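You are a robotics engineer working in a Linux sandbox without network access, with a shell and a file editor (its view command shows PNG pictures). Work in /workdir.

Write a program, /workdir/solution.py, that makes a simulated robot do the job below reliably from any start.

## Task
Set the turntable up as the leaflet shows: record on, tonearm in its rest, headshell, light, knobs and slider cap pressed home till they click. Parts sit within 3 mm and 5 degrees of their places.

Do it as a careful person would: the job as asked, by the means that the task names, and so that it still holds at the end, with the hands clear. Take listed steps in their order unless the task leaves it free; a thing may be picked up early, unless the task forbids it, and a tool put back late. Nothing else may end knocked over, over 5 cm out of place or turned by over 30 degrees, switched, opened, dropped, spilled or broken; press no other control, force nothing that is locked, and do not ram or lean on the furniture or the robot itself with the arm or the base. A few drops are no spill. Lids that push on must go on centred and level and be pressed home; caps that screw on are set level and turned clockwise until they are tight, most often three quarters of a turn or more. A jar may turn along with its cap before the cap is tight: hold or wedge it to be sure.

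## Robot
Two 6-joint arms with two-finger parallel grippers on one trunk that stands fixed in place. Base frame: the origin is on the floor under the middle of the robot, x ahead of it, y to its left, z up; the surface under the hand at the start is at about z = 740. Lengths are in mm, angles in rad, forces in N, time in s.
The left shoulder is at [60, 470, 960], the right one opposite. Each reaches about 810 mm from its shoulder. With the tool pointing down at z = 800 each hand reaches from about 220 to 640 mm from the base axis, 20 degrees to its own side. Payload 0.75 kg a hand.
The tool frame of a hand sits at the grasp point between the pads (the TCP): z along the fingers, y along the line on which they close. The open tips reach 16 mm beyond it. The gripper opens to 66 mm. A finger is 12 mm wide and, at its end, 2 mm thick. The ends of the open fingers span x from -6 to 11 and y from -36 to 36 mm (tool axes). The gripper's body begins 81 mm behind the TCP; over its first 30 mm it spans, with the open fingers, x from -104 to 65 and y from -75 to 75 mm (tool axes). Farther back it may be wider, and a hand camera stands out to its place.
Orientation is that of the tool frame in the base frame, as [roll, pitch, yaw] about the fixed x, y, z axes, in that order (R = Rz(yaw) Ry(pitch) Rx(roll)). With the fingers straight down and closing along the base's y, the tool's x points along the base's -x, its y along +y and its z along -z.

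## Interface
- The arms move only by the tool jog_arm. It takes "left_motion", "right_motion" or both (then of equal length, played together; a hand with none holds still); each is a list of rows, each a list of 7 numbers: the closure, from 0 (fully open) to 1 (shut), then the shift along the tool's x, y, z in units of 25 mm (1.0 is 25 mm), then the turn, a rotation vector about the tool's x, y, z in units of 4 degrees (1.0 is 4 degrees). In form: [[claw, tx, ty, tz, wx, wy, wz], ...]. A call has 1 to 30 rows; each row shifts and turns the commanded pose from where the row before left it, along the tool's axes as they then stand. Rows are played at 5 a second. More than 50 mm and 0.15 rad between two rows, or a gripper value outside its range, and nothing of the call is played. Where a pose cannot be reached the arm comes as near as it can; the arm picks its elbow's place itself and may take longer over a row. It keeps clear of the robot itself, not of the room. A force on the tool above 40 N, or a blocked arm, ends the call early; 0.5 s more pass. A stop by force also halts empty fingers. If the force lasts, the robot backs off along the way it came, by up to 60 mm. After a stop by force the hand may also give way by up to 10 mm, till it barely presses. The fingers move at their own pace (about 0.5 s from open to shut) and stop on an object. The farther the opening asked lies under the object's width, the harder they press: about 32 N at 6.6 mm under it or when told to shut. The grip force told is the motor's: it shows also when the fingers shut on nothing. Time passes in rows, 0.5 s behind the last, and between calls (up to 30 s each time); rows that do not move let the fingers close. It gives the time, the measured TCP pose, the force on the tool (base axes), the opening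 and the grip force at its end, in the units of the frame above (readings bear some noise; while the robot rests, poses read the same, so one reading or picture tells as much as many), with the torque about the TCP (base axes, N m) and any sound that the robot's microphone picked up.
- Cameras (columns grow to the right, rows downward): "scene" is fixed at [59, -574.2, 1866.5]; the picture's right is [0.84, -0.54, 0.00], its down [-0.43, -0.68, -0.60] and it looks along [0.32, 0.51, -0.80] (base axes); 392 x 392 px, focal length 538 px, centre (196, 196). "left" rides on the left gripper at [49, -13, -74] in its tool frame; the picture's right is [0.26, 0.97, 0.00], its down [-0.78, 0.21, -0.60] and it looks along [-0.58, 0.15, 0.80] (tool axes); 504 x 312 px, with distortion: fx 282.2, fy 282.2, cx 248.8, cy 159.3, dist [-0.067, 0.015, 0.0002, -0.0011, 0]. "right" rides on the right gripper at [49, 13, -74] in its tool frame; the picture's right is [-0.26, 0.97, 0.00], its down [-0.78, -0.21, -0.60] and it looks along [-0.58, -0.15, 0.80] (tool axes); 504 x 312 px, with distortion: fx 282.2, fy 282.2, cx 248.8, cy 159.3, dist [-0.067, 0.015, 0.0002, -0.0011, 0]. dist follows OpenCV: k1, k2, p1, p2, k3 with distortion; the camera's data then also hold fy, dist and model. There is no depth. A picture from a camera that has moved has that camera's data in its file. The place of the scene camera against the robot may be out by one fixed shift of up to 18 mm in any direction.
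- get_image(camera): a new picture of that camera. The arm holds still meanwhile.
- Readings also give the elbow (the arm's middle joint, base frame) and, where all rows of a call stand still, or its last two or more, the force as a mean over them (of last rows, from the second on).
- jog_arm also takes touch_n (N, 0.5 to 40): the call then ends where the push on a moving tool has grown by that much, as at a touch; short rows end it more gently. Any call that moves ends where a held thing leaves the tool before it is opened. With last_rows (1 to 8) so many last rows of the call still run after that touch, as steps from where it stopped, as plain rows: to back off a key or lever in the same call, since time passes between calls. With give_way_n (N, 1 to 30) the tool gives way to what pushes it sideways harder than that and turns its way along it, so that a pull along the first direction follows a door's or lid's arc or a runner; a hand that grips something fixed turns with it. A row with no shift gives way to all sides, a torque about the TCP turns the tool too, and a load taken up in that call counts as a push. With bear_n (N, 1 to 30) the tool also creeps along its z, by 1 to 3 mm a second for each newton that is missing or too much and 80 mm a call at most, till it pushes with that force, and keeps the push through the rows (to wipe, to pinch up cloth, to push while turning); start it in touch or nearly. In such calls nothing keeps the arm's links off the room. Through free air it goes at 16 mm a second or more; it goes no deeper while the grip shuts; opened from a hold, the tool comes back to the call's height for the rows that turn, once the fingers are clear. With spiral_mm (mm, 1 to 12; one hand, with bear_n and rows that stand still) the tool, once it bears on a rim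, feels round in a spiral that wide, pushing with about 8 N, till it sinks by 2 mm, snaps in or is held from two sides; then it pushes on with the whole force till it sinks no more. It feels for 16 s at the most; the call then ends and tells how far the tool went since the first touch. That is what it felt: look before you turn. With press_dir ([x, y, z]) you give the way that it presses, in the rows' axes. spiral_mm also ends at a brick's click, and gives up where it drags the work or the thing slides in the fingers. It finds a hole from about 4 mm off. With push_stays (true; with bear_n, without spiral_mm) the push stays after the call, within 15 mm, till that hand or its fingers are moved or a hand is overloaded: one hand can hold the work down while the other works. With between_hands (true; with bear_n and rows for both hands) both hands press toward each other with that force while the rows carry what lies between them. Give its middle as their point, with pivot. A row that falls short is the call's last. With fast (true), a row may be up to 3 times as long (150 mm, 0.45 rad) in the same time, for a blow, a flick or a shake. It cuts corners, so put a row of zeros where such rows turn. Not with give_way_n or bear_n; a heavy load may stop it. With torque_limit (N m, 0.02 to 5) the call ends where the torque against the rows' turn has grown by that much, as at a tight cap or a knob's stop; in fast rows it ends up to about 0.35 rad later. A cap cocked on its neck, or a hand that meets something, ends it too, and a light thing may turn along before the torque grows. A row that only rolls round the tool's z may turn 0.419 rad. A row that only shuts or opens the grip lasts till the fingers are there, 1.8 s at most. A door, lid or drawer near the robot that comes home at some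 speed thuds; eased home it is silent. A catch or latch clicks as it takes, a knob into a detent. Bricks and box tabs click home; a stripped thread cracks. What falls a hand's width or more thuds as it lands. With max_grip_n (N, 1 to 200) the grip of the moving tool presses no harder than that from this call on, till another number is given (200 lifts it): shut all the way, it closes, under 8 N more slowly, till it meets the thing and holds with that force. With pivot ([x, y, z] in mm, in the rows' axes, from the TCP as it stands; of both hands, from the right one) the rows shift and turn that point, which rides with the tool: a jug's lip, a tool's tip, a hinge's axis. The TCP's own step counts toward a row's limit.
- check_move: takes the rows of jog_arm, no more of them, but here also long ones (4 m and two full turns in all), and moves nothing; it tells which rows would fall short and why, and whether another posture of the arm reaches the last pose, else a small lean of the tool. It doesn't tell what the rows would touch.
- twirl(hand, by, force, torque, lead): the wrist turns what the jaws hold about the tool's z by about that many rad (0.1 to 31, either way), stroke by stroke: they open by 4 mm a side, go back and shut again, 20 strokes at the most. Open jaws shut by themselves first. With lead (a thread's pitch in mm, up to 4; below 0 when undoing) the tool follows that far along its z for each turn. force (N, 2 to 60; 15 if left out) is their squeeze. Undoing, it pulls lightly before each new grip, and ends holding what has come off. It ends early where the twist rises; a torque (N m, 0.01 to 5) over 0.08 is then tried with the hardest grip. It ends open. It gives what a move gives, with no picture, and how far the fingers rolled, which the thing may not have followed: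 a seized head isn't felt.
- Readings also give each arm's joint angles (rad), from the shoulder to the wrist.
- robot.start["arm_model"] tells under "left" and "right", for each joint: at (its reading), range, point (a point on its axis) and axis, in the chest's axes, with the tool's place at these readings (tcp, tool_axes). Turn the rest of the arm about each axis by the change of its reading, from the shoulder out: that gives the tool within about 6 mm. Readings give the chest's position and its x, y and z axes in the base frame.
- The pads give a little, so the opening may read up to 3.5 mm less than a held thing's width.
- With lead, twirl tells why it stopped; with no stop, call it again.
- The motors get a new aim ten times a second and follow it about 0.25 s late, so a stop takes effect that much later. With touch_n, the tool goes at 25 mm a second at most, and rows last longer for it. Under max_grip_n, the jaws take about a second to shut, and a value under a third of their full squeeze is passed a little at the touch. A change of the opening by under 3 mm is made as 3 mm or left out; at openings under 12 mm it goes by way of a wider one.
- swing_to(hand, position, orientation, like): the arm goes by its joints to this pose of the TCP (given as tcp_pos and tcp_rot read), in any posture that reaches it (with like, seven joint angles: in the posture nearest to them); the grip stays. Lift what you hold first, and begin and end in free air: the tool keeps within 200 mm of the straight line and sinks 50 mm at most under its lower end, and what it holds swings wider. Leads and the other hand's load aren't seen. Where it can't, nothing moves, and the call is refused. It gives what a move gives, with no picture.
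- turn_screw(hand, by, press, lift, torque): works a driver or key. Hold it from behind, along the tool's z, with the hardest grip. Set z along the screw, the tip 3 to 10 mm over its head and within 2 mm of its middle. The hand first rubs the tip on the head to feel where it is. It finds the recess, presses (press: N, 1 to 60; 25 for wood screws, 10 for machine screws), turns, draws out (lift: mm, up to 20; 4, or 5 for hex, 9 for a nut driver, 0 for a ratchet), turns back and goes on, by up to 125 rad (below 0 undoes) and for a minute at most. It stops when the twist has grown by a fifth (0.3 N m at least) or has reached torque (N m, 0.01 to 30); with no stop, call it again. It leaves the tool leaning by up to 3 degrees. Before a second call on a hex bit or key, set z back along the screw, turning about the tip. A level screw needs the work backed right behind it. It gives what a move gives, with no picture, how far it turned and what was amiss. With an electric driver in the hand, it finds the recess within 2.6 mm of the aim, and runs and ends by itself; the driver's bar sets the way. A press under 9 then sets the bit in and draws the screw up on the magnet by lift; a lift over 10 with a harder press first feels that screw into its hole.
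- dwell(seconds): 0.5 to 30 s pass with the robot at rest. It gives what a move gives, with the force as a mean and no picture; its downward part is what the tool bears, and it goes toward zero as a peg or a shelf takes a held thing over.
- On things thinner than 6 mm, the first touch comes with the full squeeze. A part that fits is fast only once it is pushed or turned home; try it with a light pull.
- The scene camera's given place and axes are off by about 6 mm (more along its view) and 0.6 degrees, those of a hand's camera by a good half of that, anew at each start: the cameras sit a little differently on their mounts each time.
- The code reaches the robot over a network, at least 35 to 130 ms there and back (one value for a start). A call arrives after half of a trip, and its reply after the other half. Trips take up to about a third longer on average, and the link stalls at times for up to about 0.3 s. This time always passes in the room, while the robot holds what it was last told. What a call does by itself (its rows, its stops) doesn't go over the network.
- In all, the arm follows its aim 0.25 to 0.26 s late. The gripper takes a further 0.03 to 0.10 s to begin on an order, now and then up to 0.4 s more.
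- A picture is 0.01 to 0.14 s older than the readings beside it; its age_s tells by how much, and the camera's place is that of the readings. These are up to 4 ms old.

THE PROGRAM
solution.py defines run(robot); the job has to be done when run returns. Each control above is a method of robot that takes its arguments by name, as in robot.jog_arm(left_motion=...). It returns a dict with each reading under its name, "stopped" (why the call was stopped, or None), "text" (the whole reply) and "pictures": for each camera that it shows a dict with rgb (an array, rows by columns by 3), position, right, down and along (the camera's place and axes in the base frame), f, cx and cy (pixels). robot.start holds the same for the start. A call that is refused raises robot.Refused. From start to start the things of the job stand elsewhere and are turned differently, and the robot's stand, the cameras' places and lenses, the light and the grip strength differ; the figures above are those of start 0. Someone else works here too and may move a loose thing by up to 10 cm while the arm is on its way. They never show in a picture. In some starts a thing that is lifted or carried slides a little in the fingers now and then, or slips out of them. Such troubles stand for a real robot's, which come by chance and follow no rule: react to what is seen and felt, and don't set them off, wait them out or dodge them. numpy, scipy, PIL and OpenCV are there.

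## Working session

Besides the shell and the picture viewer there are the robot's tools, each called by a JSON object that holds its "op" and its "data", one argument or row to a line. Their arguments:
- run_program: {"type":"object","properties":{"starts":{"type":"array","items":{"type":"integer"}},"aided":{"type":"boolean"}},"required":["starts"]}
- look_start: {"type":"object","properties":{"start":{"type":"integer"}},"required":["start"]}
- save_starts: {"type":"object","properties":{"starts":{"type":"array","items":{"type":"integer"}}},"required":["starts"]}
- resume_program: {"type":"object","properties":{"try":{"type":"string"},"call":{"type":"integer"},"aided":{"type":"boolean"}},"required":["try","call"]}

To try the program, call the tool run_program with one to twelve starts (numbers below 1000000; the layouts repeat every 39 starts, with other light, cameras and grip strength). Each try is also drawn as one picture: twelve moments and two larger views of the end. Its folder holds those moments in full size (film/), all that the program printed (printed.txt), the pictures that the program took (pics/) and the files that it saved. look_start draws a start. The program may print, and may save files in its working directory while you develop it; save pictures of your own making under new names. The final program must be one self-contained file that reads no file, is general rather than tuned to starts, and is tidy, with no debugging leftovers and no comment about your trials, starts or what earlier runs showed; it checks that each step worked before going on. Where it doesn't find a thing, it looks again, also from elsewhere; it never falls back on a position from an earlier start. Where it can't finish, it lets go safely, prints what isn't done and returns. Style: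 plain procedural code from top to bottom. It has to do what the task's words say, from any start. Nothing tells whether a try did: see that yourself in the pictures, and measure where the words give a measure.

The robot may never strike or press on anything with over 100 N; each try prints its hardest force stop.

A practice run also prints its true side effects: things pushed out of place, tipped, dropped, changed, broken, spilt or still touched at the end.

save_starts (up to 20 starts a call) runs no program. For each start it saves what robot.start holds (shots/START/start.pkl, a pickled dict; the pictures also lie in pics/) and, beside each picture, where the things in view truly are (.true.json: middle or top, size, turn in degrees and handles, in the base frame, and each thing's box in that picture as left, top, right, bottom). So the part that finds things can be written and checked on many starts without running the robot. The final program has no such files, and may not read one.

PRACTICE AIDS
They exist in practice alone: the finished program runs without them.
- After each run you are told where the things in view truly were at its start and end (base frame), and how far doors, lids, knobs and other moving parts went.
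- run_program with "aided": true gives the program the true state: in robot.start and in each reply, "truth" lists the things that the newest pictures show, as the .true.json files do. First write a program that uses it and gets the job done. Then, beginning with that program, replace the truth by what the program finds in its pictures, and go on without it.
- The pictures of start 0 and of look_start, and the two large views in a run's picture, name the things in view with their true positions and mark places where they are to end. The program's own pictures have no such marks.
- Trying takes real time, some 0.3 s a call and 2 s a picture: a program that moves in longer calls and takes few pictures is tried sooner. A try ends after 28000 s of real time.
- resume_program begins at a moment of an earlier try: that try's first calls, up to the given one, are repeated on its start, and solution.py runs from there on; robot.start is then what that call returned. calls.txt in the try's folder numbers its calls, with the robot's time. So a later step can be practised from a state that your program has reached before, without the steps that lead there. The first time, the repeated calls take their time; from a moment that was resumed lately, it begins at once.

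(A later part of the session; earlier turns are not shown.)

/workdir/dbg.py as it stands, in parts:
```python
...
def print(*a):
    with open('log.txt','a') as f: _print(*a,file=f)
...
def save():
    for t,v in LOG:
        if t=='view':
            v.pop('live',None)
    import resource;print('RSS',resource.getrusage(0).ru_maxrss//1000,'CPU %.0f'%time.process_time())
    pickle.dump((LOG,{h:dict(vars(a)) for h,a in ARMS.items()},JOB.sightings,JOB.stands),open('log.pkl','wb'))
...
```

{"op": "run_program", "data": {
  "starts": [305,306,307,308,309,310,311,320,321,322,323,326]
}}

```text
start 305: the program ran to its end; ended at 897 s after 568 calls; force stops 0; side effects: none; picture: runs/054_start305/film.png
truly, at the start (base frame, mm): turntable base middle [451.0, 11.0, 780.0], turned -89.0 degrees; spindle hub middle [280.0, 145.0, 761.0], turned 117.0 degrees; platter middle [364.0, 354.0, 747.0], turned 171.0 degrees; slipmat middle [512.0, 309.0, 832.0], turned -107.0 degrees; single adapter middle [294.0, 42.0, 748.0], turned 124.0 degrees; vinyl record middle [568.0, 291.0, 835.0], turned -107.0 degrees; tonearm middle [481.0, -197.0, 753.0], turned -96.0 degrees; counterweight middle [470.0, -270.0, 770.0], turned -92.0 degrees; headshell middle [281.0, -161.0, 749.0], turned -93.0 degrees; target light middle [351.0, -261.0, 747.0], turned -167.0 degrees; red knob middle [237.0, 49.0, 749.0], turned 172.0 degrees; yellow knob middle [280.0, -292.0, 749.0], turned 28.0 degrees; blue knob middle [268.0, -103.0, 749.0], turned 41.0 degrees; slider cap middle [326.0, -200.0, 747.0], turned 76.0 degrees; record rack middle [541.0, 300.0, 760.0], turned -107.0 degrees; parts block middle [495.0, -270.0, 750.0], turned -92.0 degrees
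truly, at the end (base frame, mm): turntable base middle [450.0, 12.0, 780.0], turned -89.0 degrees; spindle hub middle [461.0, 76.0, 808.0], turned 10.0 degrees; slipmat middle [461.0, 76.0, 808.0], turned -145.0 degrees; single adapter middle [461.0, 76.0, 817.0], turned 133.0 degrees; vinyl record middle [460.0, 76.0, 810.0], turned -134.0 degrees; tonearm middle [475.0, -46.0, 810.0], turned -89.0 degrees; counterweight middle [528.0, -45.0, 816.0], turned 91.0 degrees; headshell middle [382.0, -47.0, 812.0], turned -90.0 degrees; target light middle [366.0, 6.0, 813.0], turned -103.0 degrees; red knob middle [524.0, -113.0, 797.0], turned 89.0 degrees; yellow knob middle [474.0, -114.0, 797.0], turned -101.0 degrees; blue knob middle [424.0, -115.0, 797.0], turned -138.0 degrees; slider cap middle [372.0, -115.0, 796.0], turned -88.0 degrees
The turntable is set up.

start 306: the program ran to its end; ended at 1184 s after 691 calls; force stops 0; side effects: none; picture: runs/054_start306/film.png
truly, at the start (base frame, mm): turntable base middle [583.0, -45.0, 780.0], turned -92.0 degrees; spindle hub middle [463.0, 172.0, 761.0], turned 110.0 degrees; platter middle [460.0, 337.0, 747.0], turned 89.0 degrees; slipmat middle [590.0, 280.0, 832.0], turned -99.0 degrees; single adapter middle [406.0, -23.0, 748.0], turned 51.0 degrees; vinyl record middle [647.0, 271.0, 835.0], turned -99.0 degrees; tonearm middle [601.0, -250.0, 753.0], turned -91.0 degrees; counterweight middle [598.0, -330.0, 770.0], turned -80.0 degrees; headshell middle [456.0, -293.0, 749.0], turned -105.0 degrees; target light middle [506.0, -360.0, 747.0], turned -91.0 degrees; red knob middle [365.0, -343.0, 749.0], turned -169.0 degrees; yellow knob middle [437.0, -84.0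, 749.0], turned 160.0 degrees; blue knob middle [362.0, 142.0, 749.0], turned -4.0 degrees; slider cap middle [616.0, -406.0, 747.0], turned 107.0 degrees; record rack middle [619.0, 275.0, 760.0], turned -99.0 degrees
truly, at the end (base frame, mm): turntable base middle [582.0, -45.0, 780.0], turned -92.0 degrees; spindle hub middle [596.0, 19.0, 808.0], turned 134.0 degrees; platter middle [596.0, 19.0, 799.0], turned -12.0 degrees; single adapter middle [595.0, 19.0, 817.0], turned 99.0 degrees; vinyl record middle [595.0, 20.0, 810.0], turned -94.0 degrees; tonearm middle [605.0, -103.0, 810.0], turned -91.0 degrees; counterweight middle [656.0, -105.0, 816.0], turned -91.0 degrees; headshell middle [512.0, -101.0, 812.0], turned -92.0 degrees; target light middle [497.0, -46.0, 813.0], turned -154.0 degrees; red knob middle [650.0, -173.0, 797.0], turned 81.0 degrees; yellow knob middle [600.0, -171.0, 797.0], turned 169.0 degrees; blue knob middle [550.0, -170.0, 797.0], turned -7.0 degrees; slider cap middle [498.0, -168.0, 796.0], turned -92.0 degrees
The turntable is set up.

start 307: the program ran to its end; ended at 747 s after 454 calls; force stops 0; side effects: none; picture: runs/054_start307/film.png
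truly, at the start (base frame, mm): turntable base middle [409.0, 17.0, 780.0], turned -96.0 degrees; spindle hub middle [217.0, 132.0, 761.0], turned -94.0 degrees; platter middle [287.0, 290.0, 747.0], turned -83.0 degrees; slipmat middle [503.0, 296.0, 832.0], turned -94.0 degrees; single adapter middle [203.0, -48.0, 748.0], turned -88.0 degrees; vinyl record middle [561.0, 292.0, 835.0], turned -94.0 degrees; tonearm middle [429.0, -189.0, 753.0], turned -94.0 degrees; counterweight middle [371.0, -258.0, 770.0], turned -91.0 degrees; headshell middle [271.0, -198.0, 749.0], turned -97.0 degrees; target light middle [378.0, -329.0, 747.0], turned 121.0 degrees; red knob middle [209.0, -119.0, 749.0], turned 122.0 degrees; yellow knob middle [252.0, -257.0, 749.0], turned 51.0 degrees; blue knob middle [238.0, 51.0, 749.0], turned 85.0 degrees; slider cap middle [565.0, -265.0, 747.0], turned -84.0 degrees; parts block middle [396.0, -257.0, 750.0], turned -91.0 degrees; record rack middle [533.0, 294.0, 760.0], turned -94.0 degrees
truly, at the end (base frame, mm): turntable base middle [409.0, 17.0, 780.0], turned -96.0 degrees; spindle hub middle [427.0, 79.0, 808.0], turned 41.0 degrees; platter middle [427.0, 79.0, 799.0], turned 134.0 degrees; single adapter middle [427.0, 79.0, 817.0], turned 36.0 degrees; vinyl record middle [426.0, 80.0, 810.0], turned 22.0 degrees; tonearm middle [428.0, -43.0, 810.0], turned -96.0 degrees; counterweight middle [381.0, -247.0, 766.0], turned -76.0 degrees; headshell middle [271.0, -198.0, 749.0], turned -97.0 degrees; target light middle [378.0, -329.0, 747.0], turned 121.0 degrees; red knob middle [209.0, -119.0, 749.0], turned 122.0 degrees; yellow knob middle [252.0, -257.0, 749.0], turned 51.0 degrees; blue knob middle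 [238.0, 51.0, 749.0], turned 85.0 degrees; slider cap middle [565.0, -265.0, 747.0], turned -84.0 degrees
Stopped: no headway with the counterweight (counterweight)
Not done: counterweight, headshell, red knob, yellow knob, blue knob, cap, light

start 308: the program ran to its end; ended at 1218 s after 757 calls; force stops 0; side effects: none; picture: runs/054_start308/film.png
truly, at the start (base frame, mm): turntable base middle [560.0, 56.0, 780.0], turned -90.0 degrees; spindle hub middle [365.0, 231.0, 761.0], turned 176.0 degrees; platter middle [448.0, 366.0, 747.0], turned 80.0 degrees; slipmat middle [616.0, 376.0, 832.0], turned -105.0 degrees; single adapter middle [393.0, 110.0, 748.0], turned -61.0 degrees; vinyl record middle [672.0, 360.0, 835.0], turned -105.0 degrees; tonearm middle [556.0, -184.0, 753.0], turned -88.0 degrees; counterweight middle [558.0, -274.0, 770.0], turned -79.0 degrees; headshell middle [407.0, -159.0, 749.0], turned -85.0 degrees; target light middle [406.0, -93.0, 747.0], turned -135.0 degrees; red knob middle [344.0, -142.0, 749.0], turned 43.0 degrees; yellow knob middle [405.0, 0.0, 749.0], turned 66.0 degrees; blue knob middle [448.0, -249.0, 749.0], turned 28.0 degrees; slider cap middle [695.0, -137.0, 747.0], turned 39.0 degrees; parts block middle [582.0, -268.0, 750.0], turned -79.0 degrees
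truly, at the end (base frame, mm): turntable base middle [525.0, 62.0, 780.0], turned -100.0 degrees; slipmat middle [547.0, 123.0, 808.0], turned -145.0 degrees; single adapter middle [547.0, 123.0, 817.0], turned -53.0 degrees; vinyl record middle [547.0, 123.0, 810.0], turned -171.0 degrees; tonearm middle [540.0, 1.0, 810.0], turned -99.0 degrees; counterweight middle [592.0, -8.0, 816.0], turned -99.0 degrees; headshell middle [448.0, 16.0, 812.0], turned -99.0 degrees; target light middle [442.0, 72.0, 812.0], turned 97.0 degrees; red knob middle [575.0, -74.0, 797.0], turned -66.0 degrees; yellow knob middle [526.0, -66.0, 797.0], turned 47.0 degrees; blue knob middle [477.0, -57.0, 797.0], turned -45.0 degrees; slider cap middle [425.0, -49.0, 796.0], turned -100.0 degrees
The turntable is set up.

start 309: the program ran to its end; ended at 1156 s after 692 calls; force stops 0; side effects: none; picture: runs/054_start309/film.png
truly, at the start (base frame, mm): turntable base middle [535.0, -20.0, 780.0], turned -89.0 degrees; spindle hub middle [365.0, 142.0, 761.0], turned -146.0 degrees; platter middle [419.0, 277.0, 747.0], turned -86.0 degrees; slipmat middle [593.0, 265.0, 832.0], turned -99.0 degrees; single adapter middle [356.0, 17.0, 748.0], turned -154.0 degrees; vinyl record middle [650.0, 255.0, 835.0], turned -99.0 degrees; tonearm middle [570.0, -254.0, 753.0], turned -83.0 degrees; counterweight middle [499.0, -331.0, 770.0], turned -86.0 degrees; headshell middle [428.0, -245.0, 749.0], turned -76.0 degrees; target light middle [733.0, -277.0, 747.0], turned -40.0 degrees; red knob middle [419.0, -318.0, 749.0], turned 83.0 degrees; yellow knob middle [357.0, -52.0, 749.0], turned -155.0 degrees; blue knob middle [304.0, 42.0, 749.0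], turned 4.0 degrees; slider cap middle [700.0, -377.0, 747.0], turned 128.0 degrees; parts block middle [524.0, -329.0, 750.0], turned -86.0 degrees; record rack middle [622.0, 260.0, 760.0], turned -99.0 degrees
truly, at the end (base frame, mm): turntable base middle [530.0, -22.0, 780.0], turned -91.0 degrees; platter middle [543.0, 42.0, 799.0], turned -119.0 degrees; single adapter middle [543.0, 42.0, 817.0], turned -125.0 degrees; vinyl record middle [542.0, 42.0, 810.0], turned -92.0 degrees; tonearm middle [554.0, -80.0, 810.0], turned -91.0 degrees; counterweight middle [606.0, -81.0, 816.0], turned 89.0 degrees; headshell middle [461.0, -79.0, 812.0], turned -91.0 degrees; target light middle [446.0, -25.0, 813.0], turned 137.0 degrees; red knob middle [601.0, -149.0, 797.0], turned -29.0 degrees; yellow knob middle [551.0, -148.0, 797.0], turned -176.0 degrees; blue knob middle [501.0, -148.0, 797.0], turned -27.0 degrees; slider cap middle [449.0, -147.0, 796.0], turned -91.0 degrees
The turntable is set up.

start 310: the program ran to its end; ended at 1127 s after 683 calls; force stops 0; side effects: none; picture: runs/054_start310/film.png
truly, at the start (base frame, mm): turntable base middle [470.0, 117.0, 780.0], turned -84.0 degrees; spindle hub middle [289.0, 253.0, 761.0], turned -102.0 degrees; platter middle [311.0, 435.0, 747.0], turned -92.0 degrees; slipmat middle [487.0, 431.0, 832.0], turned -104.0 degrees; single adapter middle [284.0, 152.0, 748.0], turned 147.0 degrees; vinyl record middle [543.0, 417.0, 835.0], turned -104.0 degrees; tonearm middle [495.0, -90.0, 753.0], turned -90.0 degrees; counterweight middle [522.0, -187.0, 770.0], turned -94.0 degrees; headshell middle [332.0, -89.0, 749.0], turned -96.0 degrees; target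 light middle [609.0, -81.0, 747.0], turned 178.0 degrees; red knob middle [290.0, 23.0, 749.0], turned -12.0 degrees; yellow knob middle [307.0, 312.0, 749.0], turned 86.0 degrees; blue knob middle [265.0, -74.0, 749.0], turned 109.0 degrees; slider cap middle [409.0, -251.0, 747.0], turned 169.0 degrees; parts block middle [547.0, -188.0, 750.0], turned -94.0 degrees; record rack middle [516.0, 424.0, 760.0], turned -104.0 degrees
truly, at the end (base frame, mm): turntable base middle [527.0, 156.0, 780.0], turned -84.0 degrees; spindle hub middle [532.0, 221.0, 808.0], turned 134.0 degrees; single adapter middle [532.0, 221.0, 817.0], turned -7.0 degrees; vinyl record middle [531.0, 221.0, 810.0], turned 61.0 degrees; tonearm middle [558.0, 101.0, 810.0], turned -84.0 degrees; counterweight middle [611.0, 107.0, 816.0], turned 96.0 degrees; headshell middle [465.0, 92.0, 812.0], turned -84.0 degrees; target light middle [443.0, 143.0, 813.0], turned -128.0 degrees; red knob middle [612.0, 39.0, 797.0], turned 105.0 degrees; yellow knob middle [562.0, 33.0, 797.0], turned -58.0 degrees; blue knob middle [512.0, 28.0, 797.0], turned 156.0 degrees; slider cap middle [461.0, 22.0, 796.0], turned -83.0 degrees
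The turntable is set up.

start 311: the program ran to its end; ended at 1311 s after 730 calls; force stops 0; side effects: none; picture: runs/054_start311/film.png
truly, at the start (base frame, mm): turntable base middle [546.0, 123.0, 780.0], turned -98.0 degrees; spindle hub middle [350.0, 265.0, 761.0], turned -160.0 degrees; platter middle [383.0, 442.0, 747.0], turned -17.0 degrees; slipmat middle [580.0, 410.0, 832.0], turned -96.0 degrees; single adapter middle [346.0, 135.0, 748.0], turned -63.0 degrees; vinyl record middle [638.0, 404.0, 835.0], turned -96.0 degrees; tonearm middle [537.0, -128.0, 753.0], turned -91.0 degrees; counterweight middle [544.0, -227.0, 770.0], turned -61.0 degrees; headshell middle [308.0, -1.0, 749.0], turned -103.0 degrees; target light middle [675.0, -142.0, 747.0], turned -161.0 degrees; red knob middle [382.0, -81.0, 749.0], turned -149.0 degrees; yellow knob middle [370.0, 6.0, 749.0], turned 113.0 degrees; blue knob middle [374.0, -125.0, 749.0], turned -3.0 degrees; slider cap middle [469.0, -169.0, 747.0], turned 81.0 degrees; record rack middle [610.0, 407.0, 760.0], turned -96.0 degrees; parts block middle [566.0, -214.0, 750.0], turned -61.0 degrees
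truly, at the end (base frame, mm): turntable base middle [551.0, 37.0, 780.0], turned -102.0 degrees; spindle hub middle [576.0, 98.0, 808.0], turned 56.0 degrees; platter middle [576.0, 98.0, 799.0], turned 99.0 degrees; single adapter middle [576.0, 98.0, 817.0], turned -133.0 degrees; vinyl record middle [576.0, 98.0, 810.0], turned 55.0 degrees; tonearm middle [564.0, -24.0, 810.0], turned -102.0 degrees; counterweight middle [616.0, -35.0, 816.0], turned -102.0 degrees; headshell middle [473.0, -5.0, 812.0], turned -102.0 degrees; target light middle [468.0, 50.0, 813.0], turned -148.0 degrees; red knob middle [596.0, -101.0, 797.0], turned -101.0 degrees; yellow knob middle [547.0, -90.0, 797.0], turned 101.0 degrees; blue knob middle [498.0, -80.0, 797.0], turned -6.0 degrees; slider cap middle [447.0, -69.0, 796.0], turned -102.0 degrees
The turntable is set up.

start 320: the program ran to its end; ended at 983 s after 602 calls; force stops 0; side effects: none; picture: runs/054_start320/film.png
truly, at the start (base frame, mm): turntable base middle [497.0, 24.0, 780.0], turned -97.0 degrees; spindle hub middle [305.0, 169.0, 761.0], turned -101.0 degrees; platter middle [338.0, 327.0, 747.0], turned 23.0 degrees; slipmat middle [518.0, 320.0, 832.0], turned -80.0 degrees; single adapter middle [327.0, 87.0, 748.0], turned -140.0 degrees; vinyl record middle [575.0, 330.0, 835.0], turned -80.0 degrees; tonearm middle [538.0, -206.0, 753.0], turned -84.0 degrees; counterweight middle [475.0, -308.0, 770.0], turned -78.0 degrees; headshell middle [313.0, -218.0, 749.0], turned -57.0 degrees; target light middle [672.0, -269.0, 747.0], turned -161.0 degrees; red knob middle [329.0, -112.0, 749.0], turned -86.0 degrees; yellow knob middle [323.0, -30.0,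 749.0], turned 113.0 degrees; blue knob middle [311.0, -324.0, 749.0], turned -48.0 degrees; slider cap middle [422.0, -221.0, 747.0], turned -129.0 degrees; parts block middle [499.0, -302.0, 750.0], turned -78.0 degrees; record rack middle [547.0, 325.0, 760.0], turned -80.0 degrees
truly, at the end (base frame, mm): turntable base middle [496.0, 24.0, 780.0], turned -97.0 degrees; spindle hub middle [516.0, 86.0, 808.0], turned 123.0 degrees; platter middle [515.0, 86.0, 799.0], turned -167.0 degrees; single adapter middle [515.0, 86.0, 817.0], turned -138.0 degrees; vinyl record middle [515.0, 87.0, 810.0], turned 38.0 degrees; tonearm middle [514.0, -37.0, 810.0], turned -97.0 degrees; counterweight middle [568.0, -43.0, 816.0], turned 83.0 degrees; headshell middle [422.0, -26.0, 812.0], turned -97.0 degrees; target light middle [412.0, 30.0, 813.0], turned -160.0 degrees; red knob middle [553.0, -110.0, 797.0], turned -22.0 degrees; yellow knob middle [503.0, -104.0, 797.0], turned 86.0 degrees; blue knob middle [453.0, -98.0, 797.0], turned -174.0 degrees; slider cap middle [402.0, -92.0, 796.0], turned -99.0 degrees
The turntable is set up.

start 321: the program ran to its end; ended at 1096 s after 654 calls; force stops 0; side effects: none; picture: runs/054_start321/film.png
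truly, at the start (base frame, mm): turntable base middle [439.0, 19.0, 780.0], turned -85.0 degrees; spindle hub middle [240.0, 156.0, 761.0], turned -10.0 degrees; platter middle [289.0, 309.0, 747.0], turned -58.0 degrees; slipmat middle [465.0, 333.0, 832.0], turned -106.0 degrees; single adapter middle [266.0, 88.0, 748.0], turned -76.0 degrees; vinyl record middle [521.0, 317.0, 835.0], turned -106.0 degrees; tonearm middle [491.0, -197.0, 753.0], turned -79.0 degrees; counterweight middle [452.0, -292.0, 770.0], turned -80.0 degrees; headshell middle [248.0, -74.0, 749.0], turned -78.0 degrees; target light middle [243.0, 28.0, 747.0], turned 165.0 degrees; red knob middle [366.0, -390.0, 749.0], turned -136.0 degrees; yellow knob middle [315.0, -187.0, 749.0], turned 47.0 degrees; blue knob middle [253.0, -251.0, 749.0], turned 92.0 degrees; slider cap middle [253.0, -21.0, 747.0], turned 111.0 degrees; record rack middle [493.0, 325.0, 760.0], turned -106.0 degrees; parts block middle [477.0, -287.0, 750.0], turned -80.0 degrees
truly, at the end (base frame, mm): turntable base middle [439.0, 19.0, 780.0], turned -85.0 degrees; spindle hub middle [445.0, 84.0, 808.0], turned -141.0 degrees; platter middle [445.0, 84.0, 799.0], turned -164.0 degrees; slipmat middle [445.0, 84.0, 808.0], turned 40.0 degrees; single adapter middle [445.0, 84.0, 817.0], turned -74.0 degrees; vinyl record middle [445.0, 85.0, 810.0], turned 44.0 degrees; tonearm middle [468.0, -37.0, 810.0], turned -86.0 degrees; counterweight middle [522.0, -33.0, 816.0], turned 95.0 degrees; headshell middle [375.0, -44.0, 812.0], turned -85.0 degrees; target light middle [355.0, 9.0, 813.0], turned 95.0 degrees; red knob middle [521.0, -101.0, 797.0], turned 95.0 degrees; yellow knob middle [471.0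, -105.0, 797.0], turned -91.0 degrees; blue knob middle [421.0, -109.0, 797.0], turned -44.0 degrees; slider cap middle [369.0, -113.0, 796.0], turned -87.0 degrees
The turntable is set up.

start 322: the program ran to its end; ended at 1106 s after 659 calls; force stops 0; side effects: none; picture: runs/054_start322/film.png
truly, at the start (base frame, mm): turntable base middle [540.0, 65.0, 780.0], turned -82.0 degrees; spindle hub middle [357.0, 152.0, 761.0], turned -109.0 degrees; platter middle [413.0, 383.0, 747.0], turned -8.0 degrees; slipmat middle [549.0, 373.0, 832.0], turned -92.0 degrees; single adapter middle [362.0, -94.0, 748.0], turned 85.0 degrees; vinyl record middle [607.0, 372.0, 835.0], turned -92.0 degrees; tonearm middle [534.0, -145.0, 753.0], turned -91.0 degrees; counterweight middle [488.0, -221.0, 770.0], turned -93.0 degrees; headshell middle [334.0, -34.0, 749.0], turned -112.0 degrees; target light middle [295.0, -211.0, 747.0], turned 98.0 degrees; red knob middle [420.0, -168.0, 749.0], turned -123.0 degrees; yellow knob middle [368.0, 80.0, 749.0], turned 57.0 degrees; blue knob middle [367.0, 257.0, 749.0], turned 114.0 degrees; slider cap middle [386.0, -255.0, 747.0], turned -178.0 degrees; parts block middle [513.0, -221.0, 750.0], turned -93.0 degrees
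truly, at the end (base frame, mm): turntable base middle [515.0, 42.0, 780.0], turned -79.0 degrees; spindle hub middle [515.0, 107.0, 808.0], turned 16.0 degrees; platter middle [515.0, 107.0, 799.0], turned -149.0 degrees; single adapter middle [515.0, 107.0, 817.0], turned 106.0 degrees; vinyl record middle [515.0, 108.0, 810.0], turned 51.0 degrees; tonearm middle [550.0, -10.0, 810.0], turned -79.0 degrees; counterweight middle [602.0, 0.0, 816.0], turned -79.0 degrees; headshell middle [459.0, -27.0, 812.0], turned -80.0 degrees; target light middle [433.0, 22.0, 813.0], turned -145.0 degrees; red knob middle [610.0, -68.0, 797.0], turned 169.0 degrees; yellow knob middle [560.0, -77.0, 797.0], turned 61.0 degrees; blue knob middle [511.0, -87.0, 797.0], turned -158.0 degrees; slider cap middle [460.0, -97.0, 796.0], turned -80.0 degrees
The turntable is set up.

start 323: the program ran to its end; ended at 1422 s after 807 calls; force stops 2, the hardest at 40 N; side effects: none; picture: runs/054_start323/film.png
truly, at the start (base frame, mm): turntable base middle [541.0, 132.0, 780.0], turned -88.0 degrees; spindle hub middle [354.0, 282.0, 761.0], turned 12.0 degrees; platter middle [408.0, 429.0, 747.0], turned -177.0 degrees; slipmat middle [614.0, 414.0, 832.0], turned -73.0 degrees; single adapter middle [375.0, 49.0, 748.0], turned -144.0 degrees; vinyl record middle [670.0, 432.0, 835.0], turned -73.0 degrees; tonearm middle [592.0, -73.0, 753.0], turned -85.0 degrees; counterweight middle [577.0, -166.0, 770.0], turned -89.0 degrees; headshell middle [392.0, -83.0, 749.0], turned -95.0 degrees; target light middle [480.0, -231.0, 747.0], turned -64.0 degrees; red knob middle [312.0, 107.0, 749.0], turned -115.0 degrees; yellow knob middle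 [289.0, -66.0, 749.0], turned 2.0 degrees; blue knob middle [451.0, -290.0, 749.0], turned 63.0 degrees; slider cap middle [352.0, -123.0, 747.0], turned 71.0 degrees; parts block middle [602.0, -165.0, 750.0], turned -89.0 degrees; record rack middle [643.0, 423.0, 760.0], turned -73.0 degrees
truly, at the end (base frame, mm): turntable base middle [576.0, 131.0, 780.0], turned -97.0 degrees; spindle hub middle [596.0, 193.0, 808.0], turned -142.0 degrees; platter middle [596.0, 193.0, 799.0], turned 25.0 degrees; single adapter middle [596.0, 193.0, 817.0], turned -130.0 degrees; vinyl record middle [596.0, 194.0, 810.0], turned 24.0 degrees; tonearm middle [594.0, 70.0, 810.0], turned -97.0 degrees; counterweight middle [647.0, 64.0, 816.0], turned 83.0 degrees; headshell middle [502.0, 81.0, 812.0], turned -97.0 degrees; target light middle [492.0, 137.0, 813.0], turned -121.0 degrees; red knob middle [632.0, -3.0, 797.0], turned -143.0 degrees; yellow knob middle [583.0, 3.0, 797.0], turned 76.0 degrees; blue knob middle [533.0, 9.0, 797.0], turned -13.0 degrees; slider cap middle [481.0, 16.0, 796.0], turned -97.0 degrees
The turntable is set up.

start 326: the program ran to its end; ended at 1303 s after 782 calls; force stops 0; side effects: none; picture: runs/054_start326/film.png
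truly, at the start (base frame, mm): turntable base middle [469.0, -47.0, 780.0], turned 91.0 degrees; spindle hub middle [302.0, -130.0, 761.0], turned 53.0 degrees; platter middle [294.0, 348.0, 747.0], turned 120.0 degrees; slipmat middle [555.0, 236.0, 832.0], turned -83.0 degrees; single adapter middle [229.0, -230.0, 748.0], turned 14.0 degrees; vinyl record middle [612.0, 244.0, 835.0], turned -83.0 degrees; tonearm middle [445.0, -248.0, 753.0], turned -82.0 degrees; counterweight middle [440.0, -323.0, 770.0], turned -89.0 degrees; headshell middle [211.0, -153.0, 749.0], turned -120.0 degrees; target light middle [420.0, -433.0, 747.0], turned 123.0 degrees; red knob middle [292.0, -20.0, 749.0], turned 67.0 degrees; yellow knob middle [379.0, -351.0, 749.0], turned 88.0 degrees; blue knob middle [306.0, 94.0, 749.0], turned -81.0 degrees; slider cap middle [369.0, -401.0, 747.0], turned -105.0 degrees; record rack middle [584.0, 240.0, 760.0], turned -83.0 degrees; parts block middle [465.0, -322.0, 750.0], turned -89.0 degrees
truly, at the end (base frame, mm): turntable base middle [468.0, -46.0, 780.0], turned 91.0 degrees; platter middle [457.0, -111.0, 799.0], turned -160.0 degrees; single adapter middle [457.0, -111.0, 817.0], turned 46.0 degrees; vinyl record middle [457.0, -110.0, 810.0], turned -105.0 degrees; tonearm middle [442.0, 11.0, 810.0], turned 90.0 degrees; counterweight middle [389.0, 11.0, 816.0], turned -90.0 degrees; headshell middle [535.0, 12.0, 812.0], turned 90.0 degrees; target light middle [552.0, -41.0, 812.0], turned -176.0 degrees; red knob middle [394.0, 78.0, 797.0], turned 79.0 degrees; yellow knob middle [444.0, 79.0, 797.0], turned -60.0 degrees; blue knob middle [494.0, 80.0, 797.0], turned -68.0 degrees; slider cap middle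 [546.0, 81.0, 796.0], turned 90.0 degrees
The turntable is set up.
```

```bash
cd /workdir; cat > somepics.py <<'E'
import sys,glob,os
from PIL import Image, ImageDraw
d=glob.glob('runs/%03d_start%s'%(int(sys.argv[1]),sys.argv[2]))[0]
ps=sorted(glob.glob(d+'/pics/*.png'),key=lambda p:int(os.path.basename(p).split('_')[0]))
if len(sys.argv)==3: print(' '.join(os.path.basename(p)[:-4] for p in ps[-45:])); sys.exit()
ps=[p for p in ps if str(int(os.path.basename(p).split('_')[0])) in sys.argv[3:]]
W,H,n=504,312,3
im=Image.new('RGB',(W*n,H*((len(ps)+n-1)//n)))
for k,p in enumerate(ps):
    im.paste(Image.open(p).convert('RGB').resize((W,H)),(k%n*W,k//n*H)); ImageDraw.Draw(im).text((k%n*W+3,k//n*H+3),os.path.basename(p),fill=(255,255,0))
im.save('v/a.png')
E
python somepics.py 54 307; awk 'NR>=330{printf "%s:%s:%s ",$1,int($2),substr($4,1,1)}' runs/054_start307/calls.txt
```

```text
338_right 342_right 347_right 354_right 357_right 360_right 363_right 366_right 369_right 373_right 376_right 379_right 382_right 385_right 389_left 394_left 398_left 401_left 404_left 407_left 410_left 413_right 416_right 422_right 426_right 429_right 433_right 437_right 441_right 445_right 449_right 452_right 456_right 460_right 464_right 468_right 472_right 475_right 479_right 483_right 486_right 491_right 495_right 498_right 502_right
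330:561:g 331:564:s 332:566:j 333:566:g 334:568:s 335:570:j 336:570:g 337:573:s 338:574:j 339:574:g 340:577:s 341:578:j 342:579:j 343:580:g 344:582:s 345:583:s 346:584:j 347:584:g 348:587:s 349:589:s 350:590:j 351:590:g 352:593:s 353:594:j 354:595:g 355:597:s 356:598:j 357:598:g 358:600:s 359:602:j 360:602:g 361:604:s 362:605:j 363:605:g 364:608:s 365:609:j 366:609:g 367:613:s 368:614:j 369:614:g 370:618:s 371:619:j 372:621:s 373:623:j 374:623:g 375:625:s 376:626:j 377:627:j 378:627:g 379:630:s 380:631:j 381:631:g 382:635:j 383:639:s 384:640:j 385:640:g 386:642:s 387:643:j 388:644:j 389:644:g 390:649:s 391:651:j 392:651:g 393:654:j 394:656:s 395:657:j 396:657:g 397:659:s 398:660:j 399:662:j 400:662:g 401:666:s 402:667:j 403:667:g 404:671:j 405:673:s 406:675:j 407:675:g 408:676:s 409:677:j 410:679:j 411:679:g 412:684:s 413:685:j 414:685:g 415:689:j 416:691:s 417:692:j 418:692:g 419:694:s 420:695:j 421:696:j 422:696:g 423:699:s 424:701:j 425:701:g 426:704:j 427:706:s 428:708:j 429:708:g 430:710:s 431:711:j 432:712:j 433:712:g 434:715:s 435:716:j 436:717:g 437:721:j 438:724:s 439:725:j 440:725:g 441:726:s 442:728:j 443:729:j 444:729:g 445:734:s 446:736:j 447:736:g 448:740:j 449:743:s 450:744:j 451:744:g 452:747:s 
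```

```bash
cd /workdir; ls runs/054_start307/pics | grep png | sed 's/.png//' | awk -F_ '$1>=280&&$1<=345' | tr '\n' ' '; awk 'NR>=262&&NR<330{printf "%s:%s:%s ",$1,int($2),substr($4,1,1)}' runs/054_start307/calls.txt; python somepics.py 54 307 $(ls runs/054_start307/pics | grep png | awk -F_ '$1>=290&&$1<=347{print $1+0}' | tail -7) 495 498
```

```text
280_left 291_left 295_right 301_right 307_right 315_right 320_right 324_right 326_right 338_right 342_right 262:456:j 263:458:j 264:461:j 265:461:g 266:463:s 267:466:s 268:468:j 269:472:s 270:473:s 271:474:j 272:474:g 273:476:j 274:478:j 275:480:j 276:482:j 277:482:g 278:483:s 279:484:s 280:486:j 281:486:g 282:488:j 283:488:g 284:490:j 285:492:j 286:493:j 287:495:j 288:497:j 289:498:j 290:500:j 291:502:j 292:503:j 293:506:j 294:506:g 295:508:s 296:511:s 297:512:j 298:512:g 299:514:j 300:516:j 301:517:j 302:519:j 303:519:g 304:521:s 305:522:j 306:524:s 307:526:j 308:527:j 309:527:g 310:531:s 311:532:j 312:532:g 313:537:s 314:538:j 315:538:g 316:542:s 317:544:j 318:544:g 319:547:s 320:548:j 321:548:g 322:551:s 323:552:j 324:552:g 325:555:s 326:556:j 327:556:g 328:560:s 329:561:j 
```

View /workdir/v/a.png

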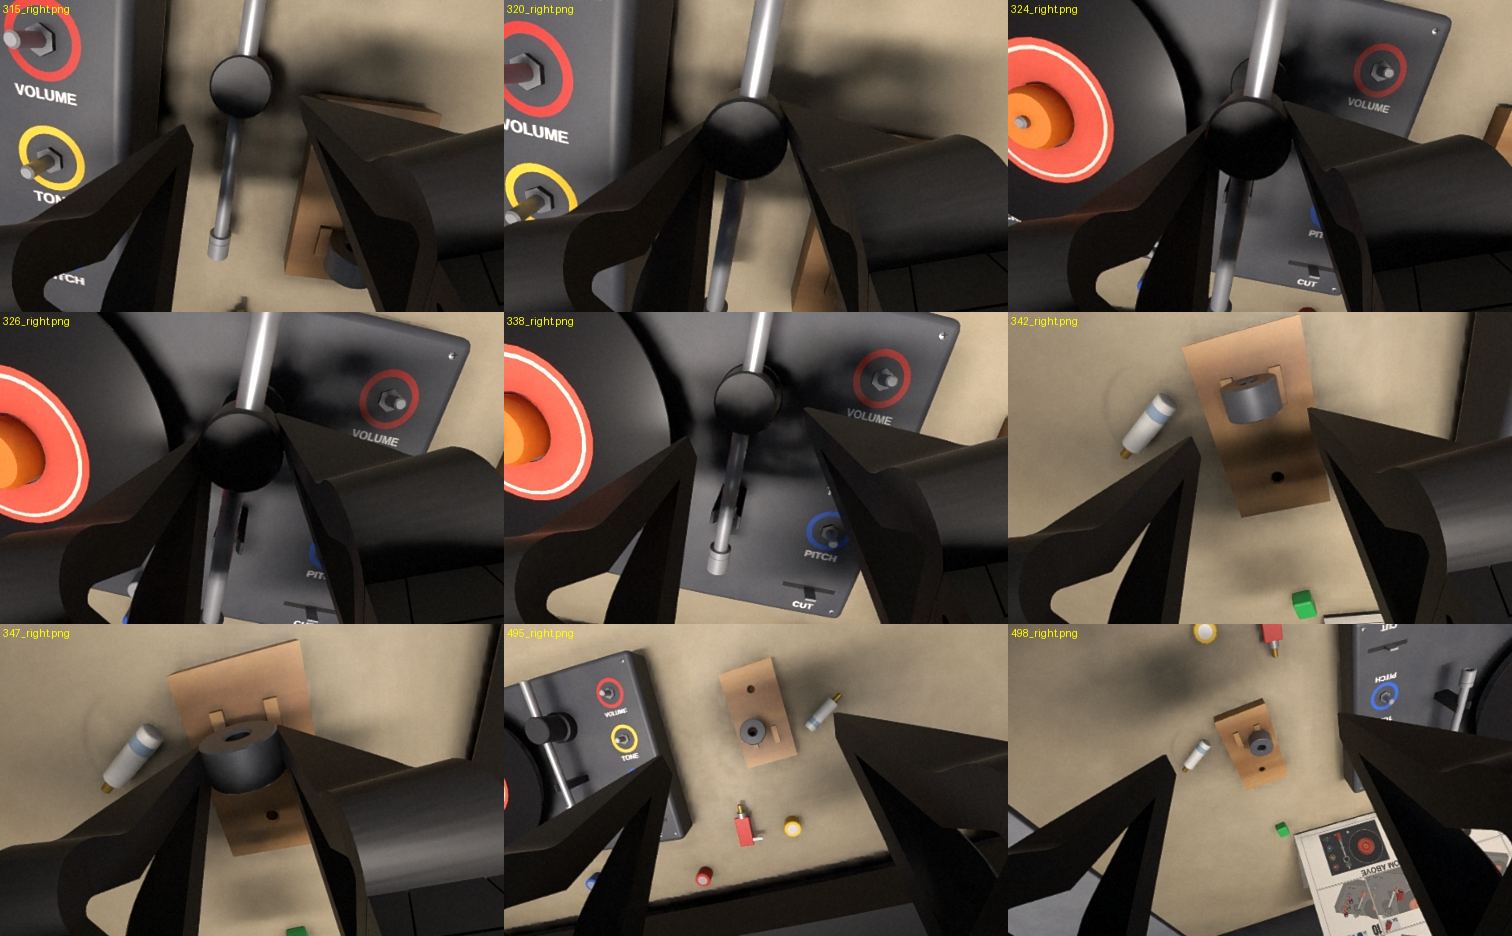

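```bash
cd /workdir; sed -n '/^def block/,/^def rod/p;/^def shape(/,/^def hidden/p' solution.py | head -60; sed -n '/^def distance_to/,/^$/p;/^def blockers_in/,/^$/p;/^def bystander_shapes/,/^$/p' solution.py; sed -n '/^def plan_legs/,/^$/p;/^def make_stop/,/^$/p' solution.py; grep -n "measure_lying\|on_base(" solution.py | cut -c1-150
```

```text
def block(low, high, colour, fillet=0.0, weight=1.0, T=np.eye(4)):
    low, high = np.array(low, float), np.array(high, float)
    signs = np.array(list(product((-1, 1), repeat=3)))
    ball = unit([v for v in product(range(3), repeat=3) if max(v) == 2]) if fillet else np.zeros((1, 3))
    points = (low + high) / 2 + signs[:, None] * ((high - low) / 2 - fillet + fillet * ball)
    return solid(points.reshape(-1, 3), colour, weight, T)


def printed_lines(a, b, inner, facing, colour, weight=1.0):
    a, b = np.array(a, float), np.array(b, float)
    facing = np.broadcast_to(np.array(facing, float), a.shape)
    return dict(edges=cut_edges(a, b, facing, facing, inner, colour, weight, True))


def printed_circle(r, z, colour, T=np.eye(4), hole=False, facing=1, weight=1.0):
    """A circle on a face across z; the colour lies inside it, or outside if it is a hole."""
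    ring = circle_points(r, z)
    inner = apply(T, ring * [1.5, 1.5, 1] if hole else ring * [0.5, 0.5, 1])
    return printed_lines(apply(T, ring), apply(T, np.roll(ring, 1, 0)), inner, facing * T[:3, 2], colour, weight)


def printed_box(half_x, half_y, z, colour, T=np.eye(4), facing=1, weight=1.0):
    corners = apply(T, [(half_x, half_y, z), (-half_x, half_y, z), (-half_x, -half_y, z), (half_x, -half_y, z)])
    return printed_lines(corners, np.roll(corners, 1, 0), corners.mean(0), facing * T[:3, 2], colour, weight)


def shape(pieces, paint=None, painted=None, order=1, rests=(EYE,), falls=()):
def shape(pieces, paint=None, painted=None, order=1, rests=(EYE,), falls=()):
    """A shape whose first solids have the paint. It looks the same after 1 / order of a turn about z.
    """A shape whose first solids have the paint. It looks the same after 1 / order of a turn about z.
    It is laid out or set down in one of its rests. The falls are further poses in which it may meet the table."""
    It is laid out or set down in one of its rests. The falls are further poses in which it may meet the table."""
    edges = {key: np.concatenate([p["edges"][key] for p in pieces]) for key in pieces[0]["edges"]}
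    edges = {key: np.concatenate([p["edges"][key] for p in pieces]) for key in pieces[0]["edges"]}
    edges["piece"] = np.concatenate([np.full(len(p["edges"]["mid"]), i) for i, p in enumerate(pieces)])
    edges["piece"] = np.concatenate([np.full(len(p["edges"]["mid"]), i) for i, p in enumerate(pieces)])
    solids = [p for p in pieces if "planes" in p]
    solids = [p for p in pieces if "planes" in p]
    points = np.vstack([s["points"] for s in solids])
    points = np.vstack([s["points"] for s in solids])
    middle = (points.min(0) + points.max(0)) / 2
    middle = (points.min(0) + points.max(0)) / 2
    rests, falls = ([pose(R, [0, 0, -(points @ R[2]).min()]) for R in turns] for turns in (rests, falls))
    rests, falls = ([pose(R, [0, 0, -(points @ R[2]).min()]) for R in turns] for turns in (rests, falls))
    return dict(edges=edges, solids=solids, points=points, middle=middle, radius=norm(points - middle).max(),
    return dict(edges=edges, solids=solids, points=points, middle=middle, radius=norm(points - middle).max(),
                order=order, paint=paint, painted=np.vstack([s["points"] for s in solids[:painted]]),
                order=order, paint=paint, painted=np.vstack([s["points"] for s in solids[:painted]]),
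                rests=rests, falls=falls)
                rests=rests, falls=falls)




def end_for_end(form):
def end_for_end(form):
    """The half turn about a shape's middle that swaps its top and its foot."""
    """The half turn about a shape's middle that swaps its top and its foot."""
    return shift(form["middle"]) @ pose(rx(180)) @ shift(-form["middle"])
    return shift(form["middle"]) @ pose(rx(180)) @ shift(-form["middle"])
def distance_to(s, X):
    """The signed distance of points from the bounds of a solid."""
    T, half, corner = s["bounds"]
    d = np.abs(apply(T, X)) - half
    flat = d[:, :2] + corner
    across = norm(np.maximum(flat, 0)) + np.minimum(flat.max(1), 0) - corner
    return np.hypot(np.maximum(across, 0), np.maximum(d[:, 2], 0)) + np.minimum(np.maximum(across, d[:, 2]), 0)

def bystander_shapes():
    """The things that stay where they are."""
    rack = [block((-70, -55, 0), (70, 55, 8), "wood")]
    rack += [block((-70, y - 3, 8), (70, y + 3, 40), "wood") for y in (-35, -23, 23, 35)]
    tray = [block((-30, -55, 0), (30, 55, 16), "wood"), printed_circle(3.5, 16, "dark", shift(0, 30, 0))]
    tray += [block((x, -37, 16), (x + 5.7, -15, 19.5), "any", weight=0.5) for x in (-15.7, 10)]
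    leaflet = [block((-210, 0, 0), (210, 3, 302), "light", T=shift(0, -98, 3) @ pose(rx(-29))),
               block((-190, 20, 0), (190, 96, 190), "any", weight=0)]
    unseen = [block((150, -600, 0), (900, 600, 190), "any"), block((590, -400, 0), (900, 400, 270), "any")]
    return {"unseen": shape(unseen), "rack": shape(rack), "tray": shape(tray, "wood", 1), "leaflet": shape(leaflet)}

def blockers_in(view, but):
    """The fingers and all things other than the named ones, as they stand in a camera's frame."""
    eye = inv(view["T"])
    found = [(finger_shape(view["width"]), inv(camera_pose(view["hand"])), 0.8)]
    found += [(SHAPES[name], eye @ T, -0.5 if name == "base" else 0.3) for name, T in PLACES.items()
              if name not in (*but, "unseen")]
    for hand, arm in ARMS.items():
        if arm.held not in (None, *but):
            found.append((SHAPES[arm.held], eye @ tool_pose(hand) @ arm.hold, 1.5))
        if hand != view["hand"]:
            found += [(form, eye @ tool_pose(hand), 2) for form in (finger_shape(arm.width), SHAPES["hand"])]
    return found

def make_stop(name, holds, poses, leave, seat=False, askew=False):
    """The reachable stances for a part in any of the poses, from which it can be taken away by the shift leave."""
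    exact, found = poses[None] @ holds[:, None], []
    for tools, price in askew_tools(name, exact) if askew else [(exact, 0.0)]:
        wrist = tools[..., 2, 3] - 97 * tools[..., 2, 2] - 60 * np.abs(tools[..., 2, 1])
        level_jaws = np.abs(tools[..., 2, 1]) < 0.3
        hold, turn = np.nonzero((tools[..., 2, 2] < 0.1) & (wrist > TABLE + 10) & (seat | level_jaws))
        tools = tools[hold, turn]
        extra = price + (np.arccos(np.clip(-tools[:, 2, 2], -1, 1)) / 0.9) ** 2
        extra += 100 * (name == "light" and price > 0) * (np.abs(holds[hold, 2, 1]) > 0.9)
        extra += (name not in DISCS) * (1 if seat else 30) * exact[hold, turn, 2, 1] ** 2
        extra += 12 * (seat and PARTS[name].host == "tonearm") * (tools[:, :3, 0] @ unit(leave) < 0.3)
        extra += sum(2.0 * ((tools[:, :3, :3] * R).sum((1, 2)) > 2.93) for R in JOB.failed_turns)
        passes = (tools, tools @ shift(0, 0, -STANDOFF), shift(leave) @ tools)
        for (h, hand), side in product(enumerate(ARMS), (1, -1)):
            q = np.array([rough_joints(hand, T, side) for T in passes])
            room = joint_room(hand, q).min(0) - (np.ptp(q, axis=0).max(1) > 0.8)
            bend = (q[..., 2] * JOINT_SIGNS[hand][2]).min(0)
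            cost = extra + 2 * np.exp(-np.maximum(room, 0) / 0.12) + 3 * np.exp((0.35 - bend) / 0.3)
            cost += 0.25 * np.abs(q[0, :, 3])
            k = np.flatnonzero(room > 0.02)
            found.append((h * len(holds) + hold[k], cost[k], tools[k], poses[turn[k]], np.linalg.inv(holds)[hold[k]],
                          q[1, k], q[2, k], np.full(len(k), price > 0)))
    stop = dict(zip(("way", *STANCE_KEYS[:-1]), map(np.concatenate, zip(*found))))
    return SimpleNamespace(**stop, opening=np.zeros(len(stop["way"])), leave=leave, seat=seat)

def plan_legs(name):
    """The cost and the legs of bringing a part to its seat, from where it lies or from the hand that has it."""
    part, hand, lift = PARTS[name], holder(name), UP * (42 if name in DISCS else 22)
    holds, widths, prices, held = part.holds, part.widths, part.costs, None
    if hand:
        holds = np.r_[holds, [inv(ARMS[hand].hold)]]
        widths, prices = np.r_[widths, ARMS[hand].width + 2], np.r_[prices, 0]
        held = (list(ARMS).index(hand) + 1) * len(holds) - 1
    out_of_seat = PLACES["base"][:3, :3] @ part.way * -(part.engaged + part.hover)
    seat = make_stop(name, holds, seat_poses(name), out_of_seat, seat=True)
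    seat.cost[seat.way == held] += 100 * bool(hand and ARMS[hand].mishaps > 1)
    start = np.zeros((0, 4, 4)) if hand else lying_poses(name)
    leave = out_of_seat if not hand and norm(off_seat(name, PLACES[name], PLACES["base"])) < part.engaged else lift
    stops = [make_stop(name, holds, start, leave), seat]
    cost, legs = best_route(name, stops, widths, prices, held)
    if cost > 2 * LEG_COST + 3:
        stops[0] = make_stop(name, holds, start, leave, askew=True)
    falls = SHAPES[name]["falls"] if name in JOB.handled else []
    for rests, enough in ((SHAPES[name]["rests"], 2 * LEG_COST + 3), (falls, 5 * LEG_COST)):
        if rests and cost > enough:
            stops += [make_stop(name, holds, T @ part.turns, lift) for T in staging_poses(name, rests)]
            for stop in stops[2:] if hand else ():
                stop.cost[(stop.way % len(holds) == len(holds) - 1) & (stop.way != held)] = np.inf
            cost, legs = best_route(name, stops, widths, prices, held)
    return cost, legs

1247:def measure_lying(view, name, T, doubt, turn, tries=2500, through=()):
1261:        found = measure_lying(view, name, PLACES[name], doubt, turn)
1354:def on_base(X):
1363:    floor = TABLE + DECK * (handled and on_base(on_level(view, pixel, TABLE + DECK + mark[2])))
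1421:            found = measure_lying(view, name, T, doubt, turn, int(150 * doubt), rivals)
1463:            votes += [measure_lying(view, name, T, 3, 0.08).evidence for T in poses]
```

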